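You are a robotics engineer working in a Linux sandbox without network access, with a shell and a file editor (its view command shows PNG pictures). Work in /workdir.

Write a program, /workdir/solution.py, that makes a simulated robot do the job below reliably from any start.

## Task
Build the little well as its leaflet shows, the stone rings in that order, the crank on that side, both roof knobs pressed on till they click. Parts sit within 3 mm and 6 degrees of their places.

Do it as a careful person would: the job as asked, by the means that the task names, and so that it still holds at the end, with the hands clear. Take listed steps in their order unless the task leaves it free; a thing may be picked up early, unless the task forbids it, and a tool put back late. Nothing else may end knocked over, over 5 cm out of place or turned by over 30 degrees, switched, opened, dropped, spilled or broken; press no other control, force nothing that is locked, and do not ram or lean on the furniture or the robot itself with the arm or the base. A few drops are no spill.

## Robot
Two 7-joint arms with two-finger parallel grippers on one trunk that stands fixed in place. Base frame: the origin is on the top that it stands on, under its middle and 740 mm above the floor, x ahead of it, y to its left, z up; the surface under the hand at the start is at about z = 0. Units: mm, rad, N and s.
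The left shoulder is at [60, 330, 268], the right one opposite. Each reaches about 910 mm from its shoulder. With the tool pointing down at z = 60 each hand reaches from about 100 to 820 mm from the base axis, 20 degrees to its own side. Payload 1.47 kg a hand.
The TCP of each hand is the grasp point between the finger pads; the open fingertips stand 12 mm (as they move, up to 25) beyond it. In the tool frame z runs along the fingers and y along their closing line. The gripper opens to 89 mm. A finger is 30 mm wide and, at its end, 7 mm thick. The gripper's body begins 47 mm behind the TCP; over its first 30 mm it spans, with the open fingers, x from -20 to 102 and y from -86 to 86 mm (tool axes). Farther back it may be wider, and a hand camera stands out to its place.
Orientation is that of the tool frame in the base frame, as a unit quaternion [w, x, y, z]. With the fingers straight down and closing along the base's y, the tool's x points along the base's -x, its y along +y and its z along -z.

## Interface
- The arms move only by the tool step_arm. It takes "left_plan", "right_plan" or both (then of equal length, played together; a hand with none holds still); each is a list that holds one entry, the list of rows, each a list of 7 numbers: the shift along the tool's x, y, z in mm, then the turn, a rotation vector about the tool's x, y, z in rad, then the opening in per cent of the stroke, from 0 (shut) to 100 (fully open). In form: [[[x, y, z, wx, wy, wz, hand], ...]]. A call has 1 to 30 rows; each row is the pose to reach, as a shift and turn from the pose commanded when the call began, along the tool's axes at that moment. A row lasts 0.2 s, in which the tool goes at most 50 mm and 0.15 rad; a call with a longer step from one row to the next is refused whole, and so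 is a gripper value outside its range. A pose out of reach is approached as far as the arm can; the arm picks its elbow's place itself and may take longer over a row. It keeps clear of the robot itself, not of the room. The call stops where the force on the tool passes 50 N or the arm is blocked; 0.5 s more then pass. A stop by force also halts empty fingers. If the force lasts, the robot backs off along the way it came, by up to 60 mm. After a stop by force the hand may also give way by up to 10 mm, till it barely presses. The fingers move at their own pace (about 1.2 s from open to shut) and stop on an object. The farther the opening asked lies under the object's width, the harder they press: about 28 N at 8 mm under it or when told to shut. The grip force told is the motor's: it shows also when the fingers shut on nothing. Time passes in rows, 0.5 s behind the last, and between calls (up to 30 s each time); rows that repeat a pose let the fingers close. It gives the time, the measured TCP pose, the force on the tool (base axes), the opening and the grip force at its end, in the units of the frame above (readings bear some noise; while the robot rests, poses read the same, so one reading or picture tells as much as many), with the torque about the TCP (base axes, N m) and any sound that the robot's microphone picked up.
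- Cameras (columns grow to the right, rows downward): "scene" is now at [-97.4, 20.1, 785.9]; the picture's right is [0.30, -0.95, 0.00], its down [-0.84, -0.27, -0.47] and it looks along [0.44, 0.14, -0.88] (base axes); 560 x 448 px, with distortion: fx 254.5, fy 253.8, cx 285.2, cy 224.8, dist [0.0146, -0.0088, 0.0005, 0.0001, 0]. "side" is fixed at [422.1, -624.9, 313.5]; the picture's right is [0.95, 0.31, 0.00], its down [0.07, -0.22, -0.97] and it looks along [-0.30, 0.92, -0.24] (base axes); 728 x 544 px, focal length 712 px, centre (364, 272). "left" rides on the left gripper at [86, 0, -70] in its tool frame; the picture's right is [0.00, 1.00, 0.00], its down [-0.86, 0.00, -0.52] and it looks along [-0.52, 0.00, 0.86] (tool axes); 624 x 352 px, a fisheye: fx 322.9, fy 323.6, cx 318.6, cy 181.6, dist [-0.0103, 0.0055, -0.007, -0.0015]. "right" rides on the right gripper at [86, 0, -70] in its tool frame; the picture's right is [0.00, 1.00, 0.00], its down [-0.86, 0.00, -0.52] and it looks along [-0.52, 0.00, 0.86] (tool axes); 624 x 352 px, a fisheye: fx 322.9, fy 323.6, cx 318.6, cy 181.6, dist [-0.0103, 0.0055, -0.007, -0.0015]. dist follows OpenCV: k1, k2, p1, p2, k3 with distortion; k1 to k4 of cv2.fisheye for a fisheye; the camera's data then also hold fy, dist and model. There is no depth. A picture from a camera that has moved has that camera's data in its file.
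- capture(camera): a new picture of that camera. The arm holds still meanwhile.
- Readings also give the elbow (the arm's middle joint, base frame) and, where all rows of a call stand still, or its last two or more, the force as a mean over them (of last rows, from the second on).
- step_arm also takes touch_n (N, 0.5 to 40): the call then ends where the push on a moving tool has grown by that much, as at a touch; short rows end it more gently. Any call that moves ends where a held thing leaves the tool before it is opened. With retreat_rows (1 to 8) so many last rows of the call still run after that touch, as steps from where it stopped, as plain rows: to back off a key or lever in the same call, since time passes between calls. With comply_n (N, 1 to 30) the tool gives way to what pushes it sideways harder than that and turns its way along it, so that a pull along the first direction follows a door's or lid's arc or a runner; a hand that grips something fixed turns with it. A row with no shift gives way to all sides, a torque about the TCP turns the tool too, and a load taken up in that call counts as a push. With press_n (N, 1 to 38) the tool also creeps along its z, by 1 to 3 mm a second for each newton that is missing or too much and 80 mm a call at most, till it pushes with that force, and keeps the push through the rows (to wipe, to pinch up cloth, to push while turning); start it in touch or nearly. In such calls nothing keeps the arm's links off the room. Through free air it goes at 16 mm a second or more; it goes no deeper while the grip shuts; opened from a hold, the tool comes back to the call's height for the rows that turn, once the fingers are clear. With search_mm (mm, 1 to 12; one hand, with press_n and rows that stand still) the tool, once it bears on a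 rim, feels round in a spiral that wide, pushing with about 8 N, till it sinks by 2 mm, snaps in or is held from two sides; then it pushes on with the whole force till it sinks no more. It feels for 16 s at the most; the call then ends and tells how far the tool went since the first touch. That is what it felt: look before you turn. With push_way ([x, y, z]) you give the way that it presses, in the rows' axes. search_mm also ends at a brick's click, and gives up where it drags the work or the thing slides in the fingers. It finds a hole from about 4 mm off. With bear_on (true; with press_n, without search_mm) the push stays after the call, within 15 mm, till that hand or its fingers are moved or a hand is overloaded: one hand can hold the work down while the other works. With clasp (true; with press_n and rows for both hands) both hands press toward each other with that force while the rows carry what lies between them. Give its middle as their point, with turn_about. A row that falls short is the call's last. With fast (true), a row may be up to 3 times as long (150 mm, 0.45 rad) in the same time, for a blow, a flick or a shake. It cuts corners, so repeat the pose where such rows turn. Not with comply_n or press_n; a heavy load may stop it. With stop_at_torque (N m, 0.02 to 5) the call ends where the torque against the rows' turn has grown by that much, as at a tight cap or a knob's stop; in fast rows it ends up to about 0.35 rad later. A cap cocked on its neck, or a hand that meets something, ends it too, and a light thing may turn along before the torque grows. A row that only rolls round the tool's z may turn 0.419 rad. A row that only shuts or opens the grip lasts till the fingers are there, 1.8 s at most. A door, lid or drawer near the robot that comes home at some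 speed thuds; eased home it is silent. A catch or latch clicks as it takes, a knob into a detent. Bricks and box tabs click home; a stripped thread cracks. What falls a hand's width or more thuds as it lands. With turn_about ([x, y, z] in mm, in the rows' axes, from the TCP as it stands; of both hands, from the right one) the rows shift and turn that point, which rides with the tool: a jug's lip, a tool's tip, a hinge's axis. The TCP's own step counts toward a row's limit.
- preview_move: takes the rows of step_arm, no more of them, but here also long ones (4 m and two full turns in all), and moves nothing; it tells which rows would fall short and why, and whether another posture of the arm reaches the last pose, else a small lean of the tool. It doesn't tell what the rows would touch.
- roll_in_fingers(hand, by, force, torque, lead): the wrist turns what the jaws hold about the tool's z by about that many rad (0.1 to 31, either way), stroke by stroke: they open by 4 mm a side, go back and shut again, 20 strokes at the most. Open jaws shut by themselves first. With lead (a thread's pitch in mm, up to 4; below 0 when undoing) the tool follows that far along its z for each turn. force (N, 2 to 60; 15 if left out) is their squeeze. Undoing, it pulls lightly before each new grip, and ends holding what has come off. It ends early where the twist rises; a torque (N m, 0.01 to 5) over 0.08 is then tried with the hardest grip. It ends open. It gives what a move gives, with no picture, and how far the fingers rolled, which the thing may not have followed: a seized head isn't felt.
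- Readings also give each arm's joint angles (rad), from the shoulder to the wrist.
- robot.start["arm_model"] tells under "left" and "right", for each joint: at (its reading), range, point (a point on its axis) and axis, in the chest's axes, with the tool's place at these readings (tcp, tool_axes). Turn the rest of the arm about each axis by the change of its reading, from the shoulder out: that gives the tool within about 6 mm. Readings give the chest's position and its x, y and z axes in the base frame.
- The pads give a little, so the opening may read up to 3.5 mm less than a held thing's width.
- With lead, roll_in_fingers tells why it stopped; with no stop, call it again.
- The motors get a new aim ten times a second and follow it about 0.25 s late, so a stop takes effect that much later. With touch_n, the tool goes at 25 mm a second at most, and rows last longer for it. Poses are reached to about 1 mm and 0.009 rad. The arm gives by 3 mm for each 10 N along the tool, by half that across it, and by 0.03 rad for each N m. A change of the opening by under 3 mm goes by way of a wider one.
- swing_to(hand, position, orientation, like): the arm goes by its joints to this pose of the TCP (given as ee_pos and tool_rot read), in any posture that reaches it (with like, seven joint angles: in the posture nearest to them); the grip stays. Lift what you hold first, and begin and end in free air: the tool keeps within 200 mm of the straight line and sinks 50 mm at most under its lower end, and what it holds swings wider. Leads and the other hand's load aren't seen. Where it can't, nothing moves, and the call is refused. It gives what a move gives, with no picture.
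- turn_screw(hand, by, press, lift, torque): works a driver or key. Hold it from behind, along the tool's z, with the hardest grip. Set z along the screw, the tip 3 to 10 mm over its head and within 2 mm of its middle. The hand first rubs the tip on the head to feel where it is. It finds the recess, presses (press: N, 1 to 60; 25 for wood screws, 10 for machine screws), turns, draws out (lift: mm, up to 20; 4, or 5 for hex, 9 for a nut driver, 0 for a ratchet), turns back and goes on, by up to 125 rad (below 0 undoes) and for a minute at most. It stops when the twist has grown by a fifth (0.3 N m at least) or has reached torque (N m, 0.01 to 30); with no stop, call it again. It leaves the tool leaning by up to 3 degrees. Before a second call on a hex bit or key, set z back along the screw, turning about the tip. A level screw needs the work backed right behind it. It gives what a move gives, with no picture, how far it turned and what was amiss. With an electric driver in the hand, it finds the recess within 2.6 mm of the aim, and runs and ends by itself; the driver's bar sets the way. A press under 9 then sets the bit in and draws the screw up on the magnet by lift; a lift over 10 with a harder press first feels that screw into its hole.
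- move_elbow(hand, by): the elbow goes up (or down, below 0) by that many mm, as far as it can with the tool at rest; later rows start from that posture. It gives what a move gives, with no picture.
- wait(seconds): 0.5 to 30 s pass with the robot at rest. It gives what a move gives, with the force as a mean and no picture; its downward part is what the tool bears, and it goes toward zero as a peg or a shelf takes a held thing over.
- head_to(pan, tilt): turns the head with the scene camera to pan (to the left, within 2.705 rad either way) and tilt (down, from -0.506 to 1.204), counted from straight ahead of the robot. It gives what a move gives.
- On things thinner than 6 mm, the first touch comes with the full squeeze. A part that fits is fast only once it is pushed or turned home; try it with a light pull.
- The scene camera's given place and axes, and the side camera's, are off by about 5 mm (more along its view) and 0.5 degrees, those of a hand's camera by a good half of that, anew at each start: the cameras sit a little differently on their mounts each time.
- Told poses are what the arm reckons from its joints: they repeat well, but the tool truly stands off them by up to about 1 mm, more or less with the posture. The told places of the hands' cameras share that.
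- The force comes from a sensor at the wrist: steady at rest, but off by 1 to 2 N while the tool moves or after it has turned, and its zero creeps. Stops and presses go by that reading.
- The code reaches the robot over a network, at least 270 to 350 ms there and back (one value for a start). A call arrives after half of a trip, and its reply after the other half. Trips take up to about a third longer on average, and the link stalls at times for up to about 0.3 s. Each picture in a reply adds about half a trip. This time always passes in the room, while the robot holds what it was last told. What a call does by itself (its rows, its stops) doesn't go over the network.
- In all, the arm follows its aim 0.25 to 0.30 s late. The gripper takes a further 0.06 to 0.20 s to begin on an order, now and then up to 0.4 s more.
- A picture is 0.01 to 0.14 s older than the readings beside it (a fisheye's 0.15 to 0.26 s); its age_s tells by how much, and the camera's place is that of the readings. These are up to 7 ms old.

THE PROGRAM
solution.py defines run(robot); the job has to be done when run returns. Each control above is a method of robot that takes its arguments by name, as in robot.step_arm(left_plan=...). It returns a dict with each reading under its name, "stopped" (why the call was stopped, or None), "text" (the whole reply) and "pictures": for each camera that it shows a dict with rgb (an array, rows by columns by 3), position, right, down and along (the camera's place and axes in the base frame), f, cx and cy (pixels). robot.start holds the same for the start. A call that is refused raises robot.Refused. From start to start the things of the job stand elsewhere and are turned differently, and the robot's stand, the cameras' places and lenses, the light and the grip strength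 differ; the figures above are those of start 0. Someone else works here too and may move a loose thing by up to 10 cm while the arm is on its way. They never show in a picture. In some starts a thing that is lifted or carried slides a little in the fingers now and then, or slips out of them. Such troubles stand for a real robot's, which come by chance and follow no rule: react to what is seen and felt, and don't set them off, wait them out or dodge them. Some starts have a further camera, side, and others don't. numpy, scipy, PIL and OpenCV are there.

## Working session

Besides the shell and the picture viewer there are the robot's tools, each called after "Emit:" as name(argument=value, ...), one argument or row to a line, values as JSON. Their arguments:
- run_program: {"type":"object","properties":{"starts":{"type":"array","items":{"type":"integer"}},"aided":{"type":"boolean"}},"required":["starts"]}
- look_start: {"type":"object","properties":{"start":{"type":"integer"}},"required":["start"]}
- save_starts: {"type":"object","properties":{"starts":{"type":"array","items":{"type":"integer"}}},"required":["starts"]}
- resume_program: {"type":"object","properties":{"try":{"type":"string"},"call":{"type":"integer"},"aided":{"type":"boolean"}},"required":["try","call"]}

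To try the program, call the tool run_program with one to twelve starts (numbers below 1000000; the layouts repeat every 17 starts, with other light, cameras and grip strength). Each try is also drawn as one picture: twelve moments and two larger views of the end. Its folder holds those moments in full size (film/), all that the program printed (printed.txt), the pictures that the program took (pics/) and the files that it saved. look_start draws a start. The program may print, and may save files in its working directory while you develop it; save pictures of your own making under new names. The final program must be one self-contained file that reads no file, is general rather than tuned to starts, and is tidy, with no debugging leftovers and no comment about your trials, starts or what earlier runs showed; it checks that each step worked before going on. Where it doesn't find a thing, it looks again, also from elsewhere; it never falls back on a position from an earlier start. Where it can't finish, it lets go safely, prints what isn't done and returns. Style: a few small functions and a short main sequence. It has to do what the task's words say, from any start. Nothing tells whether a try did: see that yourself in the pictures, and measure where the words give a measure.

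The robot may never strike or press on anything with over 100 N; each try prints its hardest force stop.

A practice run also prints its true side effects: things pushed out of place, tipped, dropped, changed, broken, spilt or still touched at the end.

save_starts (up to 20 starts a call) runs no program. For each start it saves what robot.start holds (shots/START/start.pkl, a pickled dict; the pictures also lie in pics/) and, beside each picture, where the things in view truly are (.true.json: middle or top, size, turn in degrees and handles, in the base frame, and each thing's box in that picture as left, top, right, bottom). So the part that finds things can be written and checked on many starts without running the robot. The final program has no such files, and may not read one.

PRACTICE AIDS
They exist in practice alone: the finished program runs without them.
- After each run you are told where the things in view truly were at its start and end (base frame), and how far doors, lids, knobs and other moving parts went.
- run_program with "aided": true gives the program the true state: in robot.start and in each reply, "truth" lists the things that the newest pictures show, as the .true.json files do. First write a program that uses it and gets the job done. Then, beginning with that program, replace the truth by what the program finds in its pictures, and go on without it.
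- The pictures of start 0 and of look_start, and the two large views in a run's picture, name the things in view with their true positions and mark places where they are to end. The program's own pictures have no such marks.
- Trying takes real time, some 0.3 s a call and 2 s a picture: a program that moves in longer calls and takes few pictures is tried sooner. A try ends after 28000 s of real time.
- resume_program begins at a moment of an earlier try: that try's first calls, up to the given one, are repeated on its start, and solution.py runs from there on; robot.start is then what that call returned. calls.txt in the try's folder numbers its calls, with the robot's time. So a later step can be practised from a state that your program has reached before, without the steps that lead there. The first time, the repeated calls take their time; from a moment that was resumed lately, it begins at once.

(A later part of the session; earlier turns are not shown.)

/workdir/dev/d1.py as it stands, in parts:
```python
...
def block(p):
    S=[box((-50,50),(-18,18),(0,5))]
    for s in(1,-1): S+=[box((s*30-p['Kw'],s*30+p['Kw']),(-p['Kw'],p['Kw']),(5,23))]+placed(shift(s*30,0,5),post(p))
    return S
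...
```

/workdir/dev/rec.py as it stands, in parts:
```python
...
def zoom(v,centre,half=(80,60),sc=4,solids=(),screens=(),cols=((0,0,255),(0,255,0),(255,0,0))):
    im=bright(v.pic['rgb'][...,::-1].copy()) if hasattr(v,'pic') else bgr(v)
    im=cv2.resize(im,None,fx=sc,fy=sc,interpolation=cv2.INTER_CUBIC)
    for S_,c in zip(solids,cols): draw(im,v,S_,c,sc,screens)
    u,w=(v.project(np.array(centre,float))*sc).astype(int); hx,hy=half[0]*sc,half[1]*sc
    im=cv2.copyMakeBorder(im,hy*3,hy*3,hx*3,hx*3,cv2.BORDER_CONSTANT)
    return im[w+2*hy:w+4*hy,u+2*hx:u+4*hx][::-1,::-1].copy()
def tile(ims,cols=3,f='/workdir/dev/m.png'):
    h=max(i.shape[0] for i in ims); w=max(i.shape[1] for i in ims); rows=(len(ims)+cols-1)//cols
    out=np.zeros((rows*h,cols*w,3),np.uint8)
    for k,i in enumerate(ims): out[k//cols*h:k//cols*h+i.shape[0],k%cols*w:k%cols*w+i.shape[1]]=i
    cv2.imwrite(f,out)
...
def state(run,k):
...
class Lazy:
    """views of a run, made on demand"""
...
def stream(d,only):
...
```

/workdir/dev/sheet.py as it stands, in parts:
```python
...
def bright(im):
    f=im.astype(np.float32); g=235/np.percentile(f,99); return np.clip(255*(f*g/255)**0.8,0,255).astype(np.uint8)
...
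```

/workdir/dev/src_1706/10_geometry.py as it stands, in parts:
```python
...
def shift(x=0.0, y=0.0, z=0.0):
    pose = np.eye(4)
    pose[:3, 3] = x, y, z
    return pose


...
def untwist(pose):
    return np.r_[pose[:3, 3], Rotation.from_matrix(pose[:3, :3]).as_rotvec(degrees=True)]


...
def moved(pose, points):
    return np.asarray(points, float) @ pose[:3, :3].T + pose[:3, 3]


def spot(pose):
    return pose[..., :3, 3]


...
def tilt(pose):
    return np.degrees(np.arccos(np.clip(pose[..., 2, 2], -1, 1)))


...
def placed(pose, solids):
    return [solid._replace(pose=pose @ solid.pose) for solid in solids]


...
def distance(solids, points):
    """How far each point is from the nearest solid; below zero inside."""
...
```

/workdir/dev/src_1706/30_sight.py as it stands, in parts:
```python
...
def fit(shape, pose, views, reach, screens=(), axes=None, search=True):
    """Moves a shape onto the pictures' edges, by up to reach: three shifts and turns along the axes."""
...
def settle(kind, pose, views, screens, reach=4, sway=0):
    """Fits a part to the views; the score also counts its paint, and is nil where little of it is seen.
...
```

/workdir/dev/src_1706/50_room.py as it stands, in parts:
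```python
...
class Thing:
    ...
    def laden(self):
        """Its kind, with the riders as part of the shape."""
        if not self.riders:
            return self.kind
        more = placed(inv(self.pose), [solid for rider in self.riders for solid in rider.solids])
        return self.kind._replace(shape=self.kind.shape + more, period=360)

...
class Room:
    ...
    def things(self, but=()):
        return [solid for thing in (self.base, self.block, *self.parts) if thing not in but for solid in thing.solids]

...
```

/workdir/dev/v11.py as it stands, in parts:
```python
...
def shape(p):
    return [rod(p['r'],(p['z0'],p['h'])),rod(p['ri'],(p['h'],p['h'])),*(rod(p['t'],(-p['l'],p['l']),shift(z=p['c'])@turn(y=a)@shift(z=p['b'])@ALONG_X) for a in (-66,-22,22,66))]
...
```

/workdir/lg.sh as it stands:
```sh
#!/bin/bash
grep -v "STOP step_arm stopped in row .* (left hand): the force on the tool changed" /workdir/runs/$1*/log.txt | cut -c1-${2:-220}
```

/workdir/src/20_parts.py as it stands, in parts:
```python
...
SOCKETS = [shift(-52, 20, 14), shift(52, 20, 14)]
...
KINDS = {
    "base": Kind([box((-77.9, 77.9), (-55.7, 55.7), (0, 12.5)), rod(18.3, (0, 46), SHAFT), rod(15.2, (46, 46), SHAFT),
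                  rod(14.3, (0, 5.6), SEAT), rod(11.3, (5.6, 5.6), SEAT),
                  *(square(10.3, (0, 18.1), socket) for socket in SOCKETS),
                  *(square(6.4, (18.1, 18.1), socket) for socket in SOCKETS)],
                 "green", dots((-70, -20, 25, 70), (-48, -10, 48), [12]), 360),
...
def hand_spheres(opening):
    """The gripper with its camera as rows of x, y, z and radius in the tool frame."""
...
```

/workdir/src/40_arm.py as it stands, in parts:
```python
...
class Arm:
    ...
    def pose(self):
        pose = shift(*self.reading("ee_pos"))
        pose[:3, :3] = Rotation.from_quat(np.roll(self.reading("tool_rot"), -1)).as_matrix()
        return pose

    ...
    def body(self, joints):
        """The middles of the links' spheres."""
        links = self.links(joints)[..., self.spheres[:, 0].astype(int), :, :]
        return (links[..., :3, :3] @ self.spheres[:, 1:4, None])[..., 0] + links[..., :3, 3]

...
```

```bash
cd /workdir; cd dev; export OMP_NUM_THREADS=1 OPENBLAS_NUM_THREADS=1; cat > a6.py <<'P'
from rec import *
d=glob.glob('/workdir/runs/039_start189')[0]; ims=[]
arm,room,steps=state('039_start189',6)
for v in stream(d,['post']):
    if v.tag=='hover':
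        before,found=v.extra; print(v.tag,spot(v.tool),untwist(found))
        ims.append(bright(v.pic['rgb'][...,::-1].copy())[::-1,::-1])
        if len(ims)==3: ims.append(zoom(v,spot(room.block.pose)+(0,0,40),(104,58),3,[placed(found,room.block.laden.shape)]))
        if len(ims)>=4: break
tile(ims,2)
P
python3 a6.py
```

```text
hover [327.1 328.6 200.3] [297.29 324.4    0.     0.     0.     8.61]
hover [267.4 319.5 200.3] [297.2  324.75   0.     0.     0.     8.31]
hover [327.1 329.1 200.2] [ 297.12  323.96    0.     -0.     -0.   -171.47]
```

View /workdir/dev/m.png

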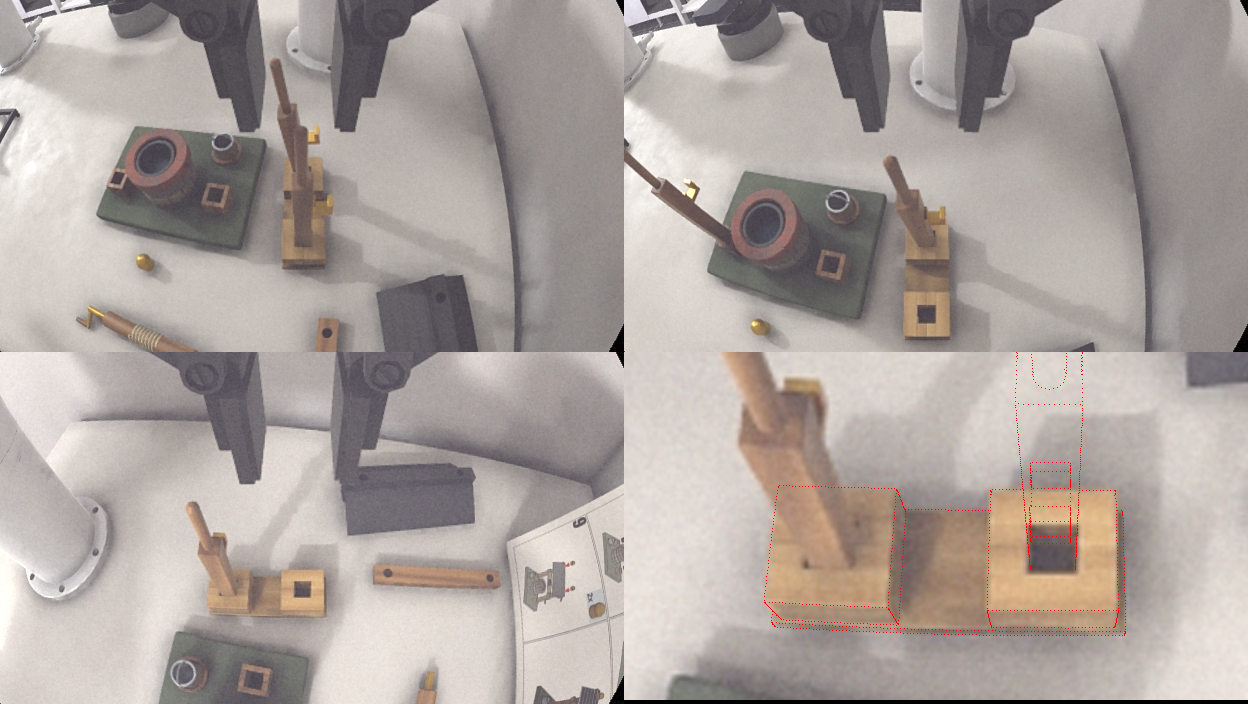

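```bash
cd /workdir/dev; export OMP_NUM_THREADS=1 OPENBLAS_NUM_THREADS=1; cat > a7.py <<'P'
from rec import *
d=glob.glob('/workdir/runs/039_start189')[0]
arm,room,steps=state('039_start189',5)
for v in stream(d,['post']):
    if v.tag=='hover':
        for p in room.block.riders:
            sc=room.things([p]); a=settle(p.kind,p.pose,[v],sc)
            f=fit(p.kind.shape,p.pose,[v],(0.5,0.5,0,5,5,1),sc,p.pose@shift(z=9)); f0=fit(p.kind.shape,p.pose,[v],(1.5,1.5,0,0,0,1),sc)
            print(spot(p.pose),'settle %.2f upright %.2f tilted %.2f'%(a.score,f0.score,f.score),spot(f.pose@shift(z=107))-spot(p.pose),[(t['centre'],t['tilt']) for t in v.truth if t['name']=='well post'])
L=Lazy('039_start189')
last=None
for k in range(len(L)):
    t=[(x['centre'],x['tilt']) for x in (L.rd[k].get('truth') or []) if x['name']=='well post' and x['centre'][0]<285 and x['centre'][1]>300]
    if t and t!=last: print(k,L.rd[k]['clock'],L.rd[k]['left_ee_pos'],t); last=t
ims=[]
for v in stream(glob.glob('/workdir/runs/039_start183')[0],['post']):
    if v.tag=='down':
        held,base=v.extra; foot=spot(v.tool@held)
        ims.append(zoom(v,spot(base@SOCKETS[1])+(0,0,20),(26,22),8,[placed(v.tool@held,KINDS['post'].shape[:1]),placed(base,KINDS['base'].shape[5:])]))
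        print(foot-spot(base@SOCKETS[1]),tilt(v.tool@held),[(t['centre'],t['tilt']) for t in v.truth if t['name']=='well post'][:1],spot(base))
tile(ims[:9],3)
P
python3 a7.py; cd ..; ./lg.sh 039_start189 170 | sed -n '26,34p'; for d in runs/03[689]_*; do echo -n "$(basename $d | cut -c10-): "; awk '/== STEP [56] /{p=1; printf "| "} /== STEP 7/{p=0} p&&/^insert/{n=$0; sub(/.*short /,"",n); sub(/ of.*/,"",n); printf "%s", (n+0>4?"x":"o")} END{print ""}' $d/log.txt; done | tr '\n' ';'
```

```text
[267.54 320.     5.  ] settle 0.02 upright 0.06 tilted 0.18 [  6.42  -4.16 106.7 ] [([276.0, 321.0, 84.0], 8), ([328.0, 336.0, 84.0], 0)]
[326.91 328.72   5.  ] settle 0.39 upright 0.50 tilted 0.52 [ -0.18   0.06 107.  ] [([276.0, 321.0, 84.0], 8), ([328.0, 336.0, 84.0], 0)]
[267.54 320.     5.  ] settle 0.08 upright 0.10 tilted 0.14 [ -3.9  -10.48 106.38] [([276.0, 321.0, 84.0], 8), ([300.0, 148.0, 93.0], 0)]
[326.91 328.72   5.  ] settle 0.16 upright 0.23 tilted 0.24 [ -7.04  -0.52 106.75] [([276.0, 321.0, 84.0], 8), ([300.0, 148.0, 93.0], 0)]
[267.54 320.     5.  ] settle 0.17 upright 0.20 tilted 0.50 [  9.55  -5.75 106.35] [([276.0, 321.0, 84.0], 8), ([300.0, 148.0, 93.0], 0)]
[326.91 328.72   5.  ] settle 0.06 upright 0.15 tilted 0.15 [ -0.06  -6.77 106.76] [([276.0, 321.0, 84.0], 8), ([300.0, 148.0, 93.0], 0)]
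[267.54 320.     5.  ] settle 0.17 upright 0.19 tilted 0.50 [  9.53  -5.72 106.36] [([276.0, 321.0, 84.0], 8), ([300.0, 148.0, 93.0], 0)]
[326.91 328.72   5.  ] settle 0.07 upright 0.15 tilted 0.18 [  1.2   -2.07 106.97] [([276.0, 321.0, 84.0], 8), ([300.0, 148.0, 93.0], 0)]
0 4.1 [314.0, 268.7, 335.0] [([268.0, 327.0, 84.0], 0)]
20 164.9 [292.9, 198.1, 102.2] [([276.0, 321.0, 84.0], 8)]
53 417.6 [314.6, 266.7, 117.2] [([276.0, 328.0, 84.0], 7)]
64 555.6 [171.2, 163.3, 164.6] [([261.0, 330.0, 83.0], 8)]
[-0.24  0.05 18.56] 0.4471121305124718 [([301.0, 148.0, 110.0], 1)] [285.93 198.8   -0.31]
[ 0.29  0.3  18.56] 0.4234135469533781 [([300.0, 148.0, 110.0], 2)] [285.93 198.8   -0.31]
[ 1.16 -0.23 18.66] 0.4417147577181189 [([302.0, 148.0, 110.0], 2)] [285.93 198.8   -0.31]
[-0.91 -0.14 18.56] 0.19741627421094426 [([300.0, 148.0, 110.0], 2)] [285.93 198.8   -0.31]
[ 0.3  -1.07 18.37] 0.45762656380294925 [([300.0, 147.0, 110.0], 2)] [285.93 198.8   -0.31]
[-0.59  1.88 18.95] 0.4189632876013884 [([300.0, 149.0, 110.0], 2)] [285.93 198.8   -0.31]
[ 2.47 -0.93 17.72] 0.20329608575735528 [([303.0, 148.0, 110.0], 2)] [285.93 198.8   -0.31]
[-2.33  0.91 17.6 ] 0.5524158911896829 [([299.0, 148.0, 110.0], 2)] [285.93 198.8   -0.31]
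[ 1.48 -1.84 18.01] 0.28415871613101423 [([303.0, 146.0, 110.0], 2)] [285.93 198.8   -0.31]
[-1.29  1.29 17.81] 0.4835044831760085 [([300.0, 149.0, 110.0], 2)] [285.93 198.8   -0.31]
[ 1.12  1.07 17.72] 0.386419676566492 [([302.0, 149.0, 110.0], 2)] [285.93 198.8   -0.31]
[-1.36 -0.89 17.51] 0.2871346805321252 [([300.0, 147.0, 110.0], 2)] [285.93 198.8   -0.31]
base 0.65 1.76 [ 0.04  0.3  -0.33 -0.05]
check 0.60 1.36 [-0.4  -0.65 -0.03  0.89 -1.41 -0.  ]
== STEP 1 cream ring clock 137.50 cpu 58.00 call 47
offer cream ring 86.12 cream ring 1.52
hold cream ring cost 84.50 ready True lean 24.00 [ 0.26 -0.15 28.24]
look cream ring 0.48 [0.88 0.27 0.  ] other 0.48 [169.23 301.16   0.     0.     0.     0.  ]
between 0.43 of 0.54 1.00 [ 0.39  0.07 -0.01] hold [ -31.28   -8.38 -147.15]
shut 53.90 spin 0.00
    truth-mine in tool [-0.19 -0.66  0.05] yaw  tilt 0
153: | o| xo;154: | xo| o;155: | xxxxxo| o;157: ;158: | xxxxxxxxxxxxxxo| xo;160: | o| o;164: | o| o;165: | xxxxxo| xxo;166: | xxxxxxxxxo| o;167: | o| xo;168: | xoo| o;169: | o| xo;170: | o| o;171: | o| o;172: | o| xo;173: | xxo| o;174: | xo| o;175: | o| xxo;176: | o| xxxxxxxxxo;177: | o| o;178: | xo| xo;179: | o| o;180: | o| xxo;181: | o| o;183: | xxxxxxxxxxxx;184: | o| xo;185: | o| xxo;186: | o| xxxxxo;188: | o| o;189: | o| ;192: | o| xxxxxxxxxxxxxxxxxo;194: | xxxxxxxxxo| o;196: | o| o;197: | xxxxxxxxxxo| o;203: | o| xxxxxxo;206: | o| o;
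```

View /workdir/dev/m.png

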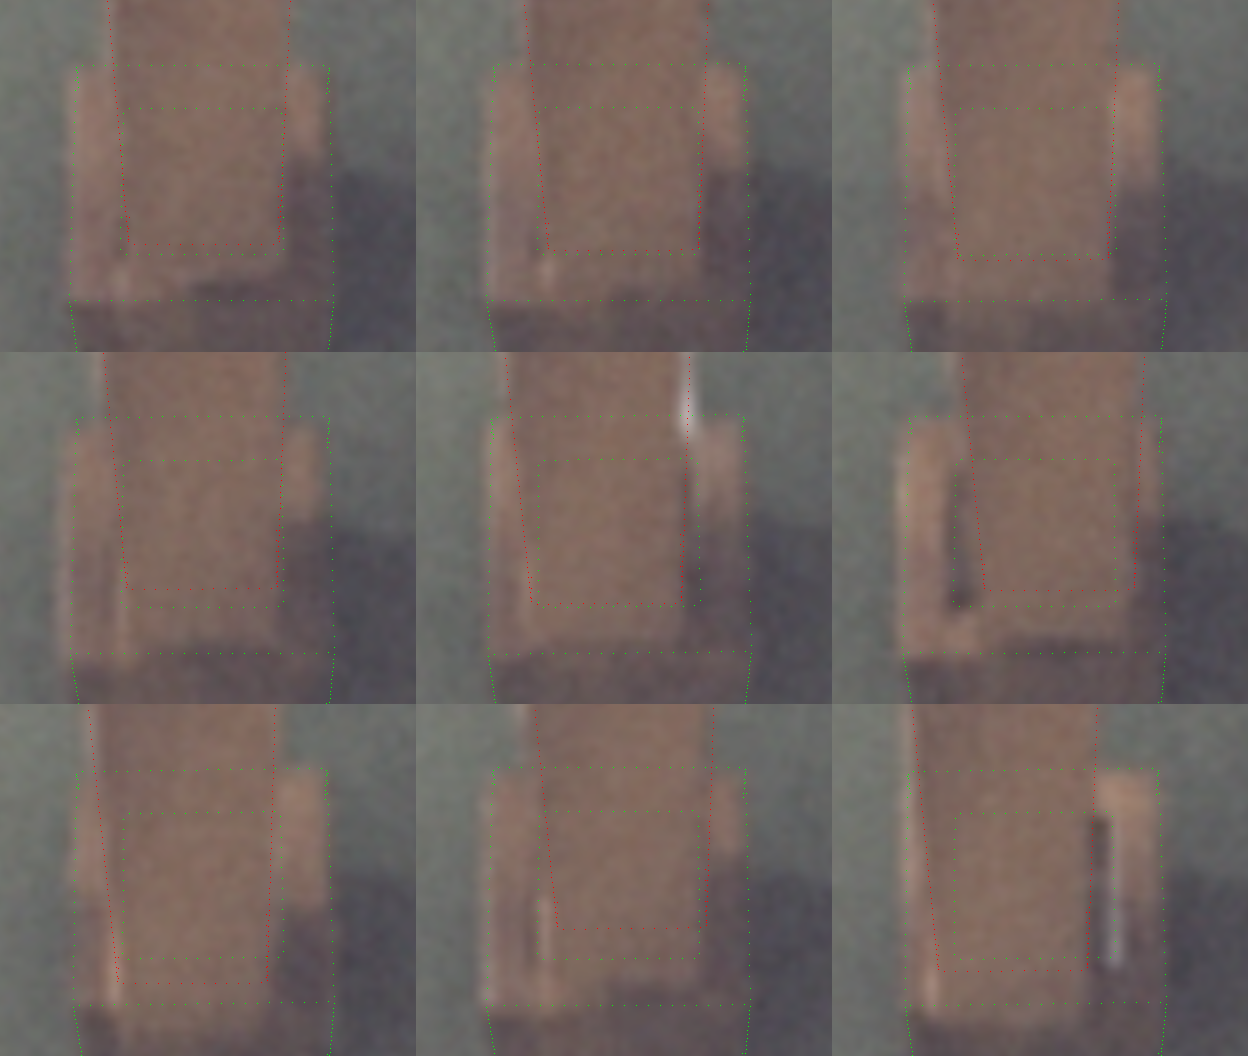

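```bash
cd /workdir/dev; export OMP_NUM_THREADS=1 OPENBLAS_NUM_THREADS=1; cat > a8.py <<'P'
from rec import *
ims=[]
for run,picks in (('039_start183',(0,1,3,6)),('039_start192',(3,4,7,9)),('039_start197',(0,1,4,8)),('038_start176',(1,2,5,9))):
    vs=[v for v in stream(glob.glob('/workdir/runs/'+run)[0],['post']) if v.tag=='measure']
    for k in picks:
        v=vs[k]; held,base=v.extra; foot=spot(v.tool@held); print(run,k,foot-spot(base),len(vs))
        ims.append(zoom(v,foot+(6,0,0),(26,22),6,[placed(v.tool@held,KINDS['post'].shape[:1])]))
tile(ims,4)
L=Lazy('039_start189'); arm,room,steps=state('039_start189',1)
post=room.block.riders[0] if spot(room.block.riders[0].pose)[0]<290 else room.block.riders[1]
for k in range(12,22):
    rd=L.rd[k]; t=[(x['centre'],x['tilt']) for x in (rd.get('truth') or []) if x['name']=='well post' and x['centre'][0]<285]
    a=L[k].arm; b=a.body(a.joints); dist=distance(post.solids,b)-a.spheres[:,4]; h=distance(post.solids,moved(a.pose,hand_spheres(a.opening)[:,:3]))-hand_spheres(a.opening)[:,3]
    print(k,rd['clock'],spot(a.pose),a.joints,t,'link',a.spheres[dist.argmin(),0],dist.min().round(),'hand',hand_spheres(a.opening)[h.argmin()],h.min().round())
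P
python3 a8.py; grep -n "^4[6-9] \|^5[0-9] \|^6[0-6] " ../runs/039_start189/calls.txt | cut -d: -f2 | tr '\n' ';'
```

```text
039_start183 0 [-48.46 128.46  71.1 ] 15
039_start183 1 [ 20.11 -51.85  73.11] 15
039_start183 3 [ 20.2  -52.16  75.07] 15
039_start183 6 [ 19.67 -53.07  74.27] 15
039_start192 3 [19.44 52.18 74.33] 22
039_start192 4 [19.97 51.68 74.12] 22
039_start192 7 [20.25 51.87 74.49] 22
039_start192 9 [20.02 53.71 74.67] 22
039_start197 0 [ 19.84 -52.43  73.97] 12
039_start197 1 [ 19.99 -51.57  74.53] 12
039_start197 4 [ 19.88 -51.56  74.22] 12
039_start197 8 [ 19.48 -53.52  73.89] 12
038_start176 1 [19.89 51.82 73.97] 11
038_start176 2 [20.05 51.34 74.79] 11
038_start176 5 [18.84 51.74 74.49] 11
038_start176 9 [19.55 51.22 74.85] 11
12 107.9 [373.   58.6  23.7] [ 0.52  0.23  0.18  2.46 -0.09  0.46 -1.84] [([268.0, 327.0, 84.0], 0)] link 1.0 155.0 hand [ -5.    69.84 -64.69  11.  ] 194.0
13 110.9 [373.3  58.3  24.1] [ 0.52  0.23  0.18  2.45 -0.09  0.47 -1.84] [([268.0, 327.0, 84.0], 0)] link 1.0 155.0 hand [ -5.    64.1  -60.63  11.  ] 200.0
14 115.9 [292.4 199.1  97.6] [ 0.5  -0.49  0.02  2.91  0.01  0.73 -1.85] [([268.0, 327.0, 84.0], 0)] link 6.0 101.0 hand [ -5.    64.1  -60.63  11.  ] 60.0
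15 130.6 [264.  226.8  98.8] [ 0.48 -0.69 -0.03  3.03 -0.01  0.81 -1.9 ] [([268.0, 327.0, 84.0], 0)] link 6.0 76.0 hand [-47.   8. -92.  18.] 45.0
16 134.3 [355.8 134.5  97.6] [ 0.55 -0.15  0.03  2.62  0.03  0.68 -1.8 ] [([268.0, 327.0, 84.0], 0)] link 1.0 155.0 hand [ -5.    66.15 -62.08  11.  ] 129.0
17 148.8 [178.2 298.1 100.8] [ 0.35 -0.74  0.03  3.02 -0.04  1.28 -0.14] [([268.0, 327.0, 84.0], 0)] link 6.0 48.0 hand [  0. -30. -74.  26.] 21.0
18 155.7 [169.5 300.2  28.5] [ 0.34 -0.46  0.04  3.13 -0.05  0.89 -0.11] [([268.0, 327.0, 84.0], 0)] link 6.0 23.0 hand [   0.  -28. -105.   32.] 12.0
19 158.6 [169.3 300.4  28.5] [ 0.34 -0.46  0.04  3.13 -0.05  0.89 -0.11] [([268.0, 327.0, 84.0], 0)] link 6.0 23.0 hand [   0.  -28. -105.   32.] 12.0
20 164.9 [292.9 198.1 102.2] [ 0.36 -0.14  0.22  2.56 -0.07  1.13 -0.17] [([276.0, 321.0, 84.0], 8)] link 6.0 142.0 hand [-15.   -33.95  21.95   0.  ] 81.0
21 180.0 [230.4 135.6 101.8] [ 0.49 -0.18  0.35  2.59  0.07  1.13 -0.01] [([276.0, 321.0, 84.0], 8)] link 1.0 155.0 hand [-15.   -40.95  18.96   0.  ] 135.0
46 134.8 s capture;47 137.5 s step_arm;48 145.7 s swing_to;49 147.4 s swing_to;50 148.8 s step_arm;51 149.2 s capture;52 151.7 s step_arm;53 155.7 s step_arm;54 156.1 s capture;55 158.6 s step_arm;56 159.0 s capture;57 161.1 s step_arm;58 163.3 s swing_to;59 164.9 s swing_to;60 165.3 s capture;61 167.0 s step_arm;62 168.5 s step_arm;63 170.8 s step_arm;64 173.1 s step_arm;65 175.0 s step_arm;66 176.6 s step_arm;
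```

View /workdir/dev/m.png

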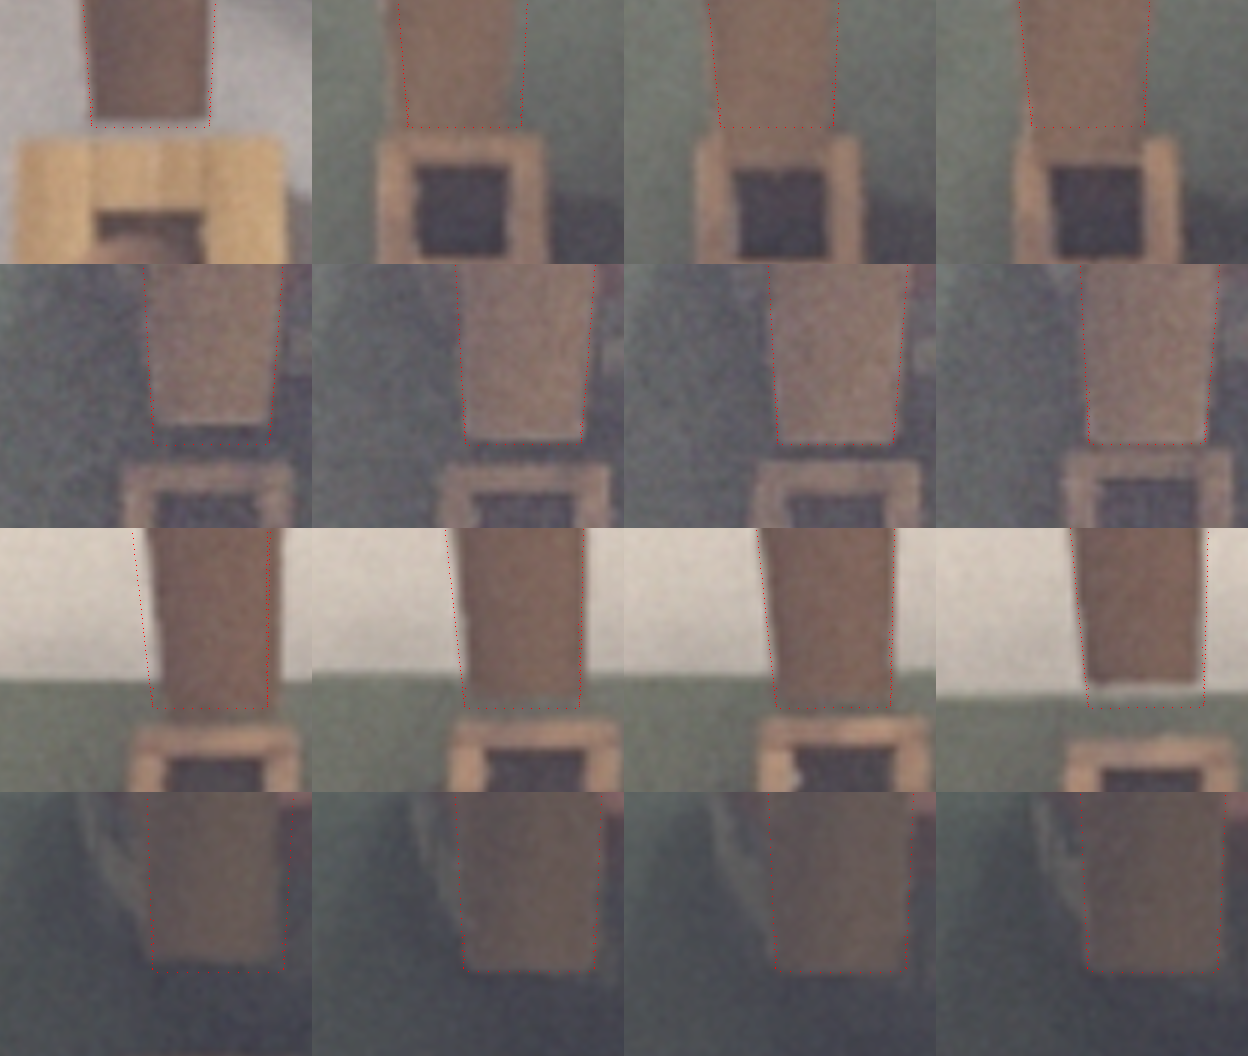

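```bash
cd /workdir; wc -l src/*; cat src/70_put.py
```

```text
   17 src/00_head.py
  170 src/10_geometry.py
  132 src/20_parts.py
  281 src/30_sight.py
  353 src/40_arm.py
  273 src/50_room.py
   64 src/55_leaflet.py
  270 src/60_pick.py
  271 src/70_put.py
  100 src/80_job.py
 1931 total
# ---------------------------------------------------------------- putting in place

# Tries at an opening, in steps along the camera's way of looking, which is measured worst, and across it.
NUDGES = 0.9 * np.array([(0, 0), (0, 0), (1, 0), (-1, 0), (0, 1), (0, -1), (2, 0), (-2, 0), (1, 1), (-1, -1), (1, -1), (-1, 1)])


def measure_hold(arm, room, view):
    """Works out from a picture how the part sits in the fingers, where it may have slid; tells whether it could."""
    part = arm.part
    pose, shape = view.tool @ arm.held, part.kind.shape
    pinch = view.tool @ shift(*min(moved(arm.held, part.kind.pinch.points), key=lambda point: norm(point - (0, 0, 20))))
    firm = fit(shape, pose, [view], (1.5, 1.5, 0.3, 1, 1.5, 0.5), room.things(), pinch)
    slid = NOTHING
    for pivot in (0,) if part.name == "knob" else (0, 20, -20, 40, -40, 60, -60, 85, -85):
        if pivot == 0 or max(firm.score, slid.score) < 0.42:
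            trial = fit(shape, pinch @ turn(y=pivot) @ inv(pinch) @ pose, [view], (4, 1, 9, 1, 10, 1), room.things(), pinch)
            slid = trial if trial.score >= 1.15 * slid.score else slid
    six = lambda found: untwist(inv(pinch) @ found.pose @ inv(pose) @ pinch)
    log('hold firm', firm.score, six(firm)[[0, 1, 4]], 'slid', slid.score, six(slid)[[0, 2, 4]], 'SLID' * (slid.score > 1.3 * firm.score))
    DEV('measure', arm, part, view, arm.held, room.base.pose)
    found = slid if slid.score > 1.3 * firm.score else firm
    if found.score > SURE:
        arm.carry(part, inv(view.tool) @ found.pose)
    view.screens += placed(view.tool @ arm.held, shape)
    return found.score > SURE


def measure_base(room, views):
    """Sets the base's pose right, as this posture of the arm sees it."""
    base = room.base
    found = fit(base.kind.shape, base.pose, views, (3, 3, 0.5, 0, 0, 1), room.things([base]))
    log('base', found.score, found.seen, untwist(inv(base.pose) @ found.pose)[[0, 1, 2, 5]])
    if found.score > 0.35:
        base.move_to(found.pose)


def upright_roof(room):
    return min(room.base.pose @ ROOF @ spins(180), key=lambda pose: norm(pose - room.roof.pose))


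def measure_posts(room, views):
    """Works out how the posts lean; under the roof they stand where its holes are."""
    roof = room.roof
    if roof:
        pivot = room.base.pose @ ROOF @ shift(z=-104)
        found = fit(roof.kind.shape, upright_roof(room), views, (6, 1.5, 0.5, 3.5, 1, 3), room.things([roof]), pivot)
        log('  roof', found.score, found.seen, untwist(inv(room.base.pose) @ found.pose))
        roof.pose = found.pose if found.score > 0.33 else roof.pose
    for k, post in room.posts.items():
        if roof:
            upright = room.base.pose @ SOCKETS[k]
            off = min(moved(roof.pose, ROOF_HOLES) - moved(upright, (0, 0, 150)), key=norm)
            post.pose = shift(*off[:2]) @ upright
            continue
        found = fit(post.kind.shape, post.pose, views, (0.5, 0.5, 0, 3, 3, 1), room.things([post]), post.pose @ shift(z=9))
        log('  post', found.score, found.seen, moved(inv(room.base.pose) @ found.pose, (0, 0, 157))[:2])
        post.pose = found.pose if found.score > 0.35 and found.seen > 0.07 else post.pose


def side_views(arm):
    """Pictures from the left and right of where the hand is, to see past what it holds."""
    middle, views = arm.aim, []
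    for side in (1, -1):
        poses = [shift(*side * far * middle[:3, 1] + (0, 0, up)) @ middle for far in (90, 65, 40) for up in (0, 30)]
        arm.move(next(filter(arm.can_move, poses), middle))
        views.append(arm.look())
        arm.move(middle)
    return views


def entry_shift(room, place):
    """The motion that takes a part from straight over its place to where the leaning posts meet it."""
    if not place.guides:
        return np.eye(4)
    height = (0, 0, 157 if spot(place.pose)[2] > 112 else 87)
    upright = np.array([moved(room.base.pose @ SOCKETS[k], height)[:2] for k in place.guides])
    leaning = np.array([moved(room.posts[k].pose, height)[:2] for k in place.guides])
    ways = [(points[-1] - points[0]) @ (1, 1j) for points in (upright, leaning)]
    yaw = np.angle(ways[1] * ways[0].conjugate(), deg=True) if len(place.guides) > 1 else 0
    return shift(*leaning.mean(0)) @ turn(z=yaw) @ shift(*-upright.mean(0))


def bring(arm, room, place):
    """Carries the part over its place and measures both; gives the pose on the base that the part is to take."""
    goals = place.pose @ spins(arm.part.kind.period)
    tools = room.base.pose @ goals @ inv(arm.held)
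    blind = [hidden(room.things(), moved(tool, arm.load[:, :3]), spot(tool @ arm.mount)).mean()
             for tool in shift(z=place.depth) @ tools]
    costs = awkwardness(arm, room, arm.part.kind.pinch.width, tools, 40 * np.array(blind) + shunning(room, tools), [])
    goal, held = goals[go_over(arm, room, tools, costs)], arm.held
    DEV('brought', arm, arm.part)
    views = side_views(arm) if place.guides else [arm.look()]
    if not any([measure_hold(arm, room, view) for view in views]):
        raise Trouble(f"can't make out the {arm.part.name} in the fingers")
    if tilt(inv(held) @ arm.held) > 14:
        raise Trouble(f"the {arm.part.name} has turned in the fingers")
    measure_base(room, views)
    if place.guides:
        measure_posts(room, views)
    return goal


def insert(arm, room, place, goal, nudge):
    """Lowers the part into its place, bringing leaning posts upright with it; gives how far it stayed short."""
    ahead = unit(arm.aim[:3, 0] * (1, 1, 0))
    home = shift(*nudge[0] * ahead + nudge[1] * np.cross(ahead, (0, 0, 1))) @ room.base.pose @ goal @ inv(arm.held)
    entry = entry_shift(room, place) @ home
    if arm.part.name == "knob":
        home = entry
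    if not (come_down(arm, shift(z=place.depth + 4) @ entry, 5) or arm.feel(shift(z=place.depth - 5) @ entry, 1.5, 5)):
        if not arm.feel(shift(z=min(2, place.depth - 5)) @ home, 4, 8):
            arm.feel(shift(z=-4) @ home, 1, 6)
    log('insert', nudge, 'short', spot(arm.pose)[2] - spot(home)[2], 'of', place.depth, 'foot', (spot(arm.pose @ arm.held) - spot(home @ arm.held))[:2])
    return spot(arm.pose)[2] - spot(home)[2]


def release(arm, room, pose):
    """Lets go of the part in this pose; from under one that is to topple the fingers are drawn back."""
    part = arm.part
    arm.carry(None, None)
    part.pose = pose
    arm.set_grip(part.kind.pinch.width + 2 * GAPS[-1] if part.kind.rolls else opening_at(arm, room, part, arm.aim))
    if part.kind.rolls:
        arm.move(arm.aim @ shift(z=-30), 8)
    lift(arm, room)


def put(arm, room, place):
    """Puts the held part in its place and lets go of it."""
    goal, part, held = bring(arm, room, place), arm.part, arm.held
    for nudge in NUDGES:
        short = insert(arm, room, place, goal, nudge)
        if -3.5 < short < min(4, place.depth / 3):
            return release(arm, room, room.base.pose @ goal)
        DEV('down', arm, part, arm.look(), arm.held, room.base.pose)
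        if 0.7 < short - place.depth < 8 or part.name == "pail" and 0.7 < place.depth - short < 4:
            # It met the rim early or late, so it is farther or nearer along the camera's line of sight than it seemed.
            sight = spot(arm.held) - spot(arm.mount)
            arm.carry(part, shift(*sight * (place.depth - short) / (arm.aim[2, :3] @ sight)) @ arm.held)
        arm.move(shift(z=max(place.depth - short, 0) + (42 if part.name == "post" else 14)) @ arm.aim, 10)
        measure_hold(arm, room, arm.look())
        if tilt(inv(held) @ arm.held) > 14:
            break
    raise Trouble(f"the {part.name} didn't go in")


def sits(room, part, place, views):
    """Whether the views show the part where it belongs."""
    kind = part.kind
    if not views or norm(spot(part.pose) - spot(room.base.pose @ place.pose)) > 15 or kind.rolls:
        return False
    measure_base(room, views)
    measure_posts(room, views)
    goal = min(room.base.pose @ place.pose @ spins(kind.period), key=lambda goal: norm(goal - part.pose))
    if part.name == "knob":
        goal = entry_shift(room, place) @ goal
    if tilt(inv(goal) @ part.pose) > 20 or kind.period == 360 and abs(heading(inv(goal) @ part.pose)) > 45:
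        return False
    middle, screens = shift(z=kind.probes[:, 2].mean()), room.things([part])
    found = fit(kind.shape, goal, views, (5, 5, 5, 4, 4, 4 * bool(kind.period)), screens, goal @ middle)
    pose = faced(part.name, found.pose, views, screens)
    off = untwist(inv(goal @ middle) @ pose @ middle)
    log('check', found.score, found.seen, off)
    for view in views: DEV('check', view.arm, part, view, goal)
    if found.score < 0.3 or norm(off[:2]) > place.slack or abs(off[2]) > 3 or norm(off[3:5]) > 6 or abs(off[5]) > 5.5:
        return False
    part.pose = pose if part.name == "post" else goal
    return True


def press_home(arm, room, count):
    """Presses on the first so many knobs with shut fingers till all have clicked."""
    for force in (12, 20):
        for k in range(count) if arm.clicks < count else ():
            arm.set_grip(0)
            tools = shift(*spot(room.posts[k].pose) + (0, 0, KNOB_TOP + fingertip(0))) @ spins(30) @ DOWN
            tool = tools[go_over(arm, room, tools, np.zeros(len(tools)))]
            come_down(arm, shift(z=5) @ tool, 5)
            arm.feel(shift(z=-10) @ tool, 1, force)
            log('pressed', k, force, spot(arm.pose - tool), arm.clicks)
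            lift(arm, room)
    if arm.clicks < count:
        raise Trouble("a knob didn't click on")


def measure_lean(arm, room):
    """How far the top of the well stands aside, as seen from all round."""
    middle = moved(room.base.pose, (0, 10, 80))
    views = [view for around in (0, 120, 240)
             for view in look_down(arm, middle, (300, 340), lean=32, arounds=around + np.array([-30, 0, 30]))]
    measure_base(room, views)
    measure_posts(room, views)
    log('lean', len(views), norm(moved(room.roof.pose - upright_roof(room), ROOF_HOLES)[:, :2], axis=1).max())
    return norm(moved(room.roof.pose - upright_roof(room), ROOF_HOLES)[:, :2], axis=1).max()


def straighten(arm, room):
    """Sets the top of the well upright by the roof's ridge if it has come to lean, for the posts have play."""
    roof, (width, points, depth, *_) = room.roof, room.roof.kind.pinch
    holds = shift(*points[0]) @ spins(180) @ grasp(width, depth, 0)
    for tries_left in (3, 2, 1, 0):
        if measure_lean(arm, room) < 2.5:
            return
        if tries_left:
            arm.set_grip(width + 2 * GAPS[0])
            hold = holds[go_over(arm, room, roof.pose @ holds, np.zeros(2))]
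            if not come_down(arm, roof.pose @ hold, 5):
                arm.set_grip(0)
                arm.feel(upright_roof(room) @ hold, 1, 8)
                arm.set_grip(width + 2 * GAPS[0])
            lift(arm, room)
            press_home(arm, room, len(SOCKETS))
    raise Trouble("the top of the well still leans")


# ---------------------------------------------------------------- setting down on the way

def free_spots(arm, room, radius):
    """The roomiest spots on the table round the base for a thing of this radius, each with its cost."""
    spots = dots(*2 * [np.arange(-240, 241, 20)], [0])
    spots = spots[norm(spots, axis=1) < 260] + spot(room.base.pose) * (1, 1, 0)
    keep_off = ((room.things(), 0), (room.base.solids, 40), (room.fixed(), 50), (arm.column + HEAD_POLE, 80))
    space = np.min([distance(solids, spots + (0, 0, 5)) - more for solids, more in keep_off], 0) - radius
    chosen = []
    for k in np.argsort(-space)[:(space > 10).sum()]:
        if spots[k, 0] > arm.foot[0] and all(norm(spots[k] - other) > 70 for other, _ in chosen):
            chosen.append((spots[k], 300 / space[k] + 4000 / norm(spots[k] - arm.foot)))
    return chosen[:6]


def rests(kind, held):
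    """Poses over the origin in which a held part can be let go, and their costs.

    It may stand, be about to drop onto its foot, lie, or at worst be as it hangs in the upright hand."""
    line, points = unit(held[1, :3] * (1, 1, 0)), skin(kind.shape, 4)
    tilts = {0: 0, 90: 60, -90: 60} if kind.lying else {0: 0}
    if kind.lying and points[:, 2].max() < 40:
        tilts.update({14: 4, -14: 4, 22: 8, -22: 8, 28: 14, -28: 14})
    turns = [(turn(x=roll), 0) for roll in kind.rolls] or [(turn(*line * angle), cost) for angle, cost in tilts.items()]
    hand = hand_spheres(kind.pinch.width)
    for turned, cost in [*turns, (DOWN @ held, 150)]:
        pose = shift(*-moved(turned, kind.probes).mean(0)) @ turned
        lowest = moved(pose, points)[:, 2].min()
        drop = max(lowest + 1 - Arm.hand_room(shift(z=500) @ pose @ inv(held)[None], hand, TABLE)[0] + 500, 0)
        yield shift(z=drop - lowest) @ pose, cost + 8 * drop


def set_down(arm, room):
    """Sets the held part down on a free spot, so that it can be picked up in a better way; or else where it was."""
    part, kind, width = arm.part, arm.part.kind, arm.part.kind.pinch.width
    measure_hold(arm, room, arm.look())
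    offers = [(shift(*at) @ spin @ rest, cost + more) for rest, more in rests(kind, arm.held)
              for at, cost in free_spots(arm, room, norm(moved(rest, skin(kind.shape, 10))[:, :2], axis=1).max())
              for spin in spins(30)]
    poses, costs = (np.array(column) for column in zip(*offers, (part.haunts[0], 200)))
    tools = poses @ inv(arm.held)
    costs = awkwardness(arm, room, width, tools, costs + shunning(room, tools), [])
    lying = np.flatnonzero((abs(tilt(poses) - 90) < 6) & np.isfinite(costs) & bool(kind.lying))
    if len(lying):
        slanted = grasp(width, width / 2 - 1.8, LYING_SLANTS[0])
        again = [shift(*moved(pose, kind.pinch.points[0])) @ turn(z=heading(pose @ turn(y=-90))) @ slanted for pose in poses[lying]]
        costs[lying] += np.minimum(awkwardness(arm, room, width, np.array(again), 0, []), 80)
    pose = poses[go_over(arm, room, tools, costs)]
    log('set down', part.name, spot(pose), 'tilt', tilt(pose), costs.min())
    if not come_down(arm, shift(z=4) @ pose @ inv(arm.held), 4):
        arm.feel(shift(z=-10) @ arm.aim, 1, 3)
    release(arm, room, pose)
    if tilt(pose) < 1 and not (kind.lying and part.haunts and not is_upright(part.haunts[0])):
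        part.haunts = [pose]
    else:
        part.lose()
```

```bash
cd /workdir; cat src/80_job.py
```

```text
# ---------------------------------------------------------------- the job

def prepare(arm, room):
    """Looks the kit over and reads the leaflet, anew after trouble; gives the steps."""
    room.wall = 13 + arm.leftmost()
    room.idle_arm = park(Arm(arm.robot, "right", room))
    for _ in range(3):
        try:
            survey(arm, room)
            return read_steps(arm, room)
        except Trouble as trouble:
            print(f"Looking anew: {trouble}")
            log('TROUBLE', str(trouble), arm.reply['clock'], spot(arm.pose))
            park(arm)
            room.forget_kit()
    raise Trouble("couldn't make out the kit and its leaflet, so nothing is built")


def free_hand(arm, room):
    """Gets the hand empty and up."""
    if not arm.part and arm.grip == 0:
        arm.set_grip(min(arm.opening + 8, FULLY_OPEN))
    lift(arm, room)
    if arm.part:
        set_down(arm, room)


def regroup(arm, room):
    """Frees the hand, and finds any part that has left the fingers."""
    free_hand(arm, room)
    for part in room.parts:
        if part.pose is None:
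            find(arm, room, part, spot(arm.pose))


def advance(arm, room, part, place):
    """Brings a part nearer to its place, or out of the way if it has none; tells whether it is then in its place."""
    if not (place and sits(room, part, place, room.views[-4:])):
        if not pick(arm, room, part, place):
            return False
        put(arm, room, place)
        if not sits(room, part, place, side_views(arm)):
            raise Trouble(f"the {part.name} doesn't sit right")
    knobs = sum(other.name == "knob" for other in (part, *room.base.riders))
    if arm.clicks < knobs:
        press_home(arm, room, knobs)
        if not sits(room, part, place, side_views(arm)):
            raise Trouble("the knob doesn't sit right")
    return True


def fit_part(arm, room, name, place):
    """Does one step of the leaflet, trying anew after trouble."""
    room.shunned = []
    for _ in range(24):
        part = None
        try:
            regroup(arm, room)
            part = choose(arm, room, name, place)
            if advance(arm, room, part, place if part.name == name else None):
                return room.base.riders.append(part)
        except Missing:
            raise
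        except Trouble as trouble:
            print(f"Trying anew: {trouble}")
            log('TROUBLE', str(trouble), arm.reply['clock'], spot(arm.pose))
            room.shunned.append(arm.pose)
            if part and part.pose is not None and part not in room.block.riders:
                part.lose()
            if len(room.shunned) >= 10:
                break
    raise Trouble(f"gave up on the {name}")


def withdraw(arm, room):
    """Sets down what the hand still holds and takes the arm out of the way."""
    try:
        free_hand(arm, room)
        park(arm)
    except Trouble as trouble:
        print(f"Couldn't withdraw: {trouble}")


def run(robot):
    room = Room()
    arm = Arm(robot, "left", room)
    steps = RESUME(arm, room)
    try:
        steps = steps or prepare(arm, room)
        log('wall', room.wall, 'base', untwist(room.base.pose), len(room.views))
        while steps:
            DEV('step', arm, room, steps)
            fit_part(arm, room, *steps[0])
            steps.pop(0)
        straighten(arm, room)
    except Trouble as trouble:
        print(f"Not done: {trouble}.", *(f"A {part.name} isn't fitted." for part in room.loose))
        log('FAILED', str(trouble))
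    withdraw(arm, room)
    log('END', arm.reply['clock'], time.process_time())
```

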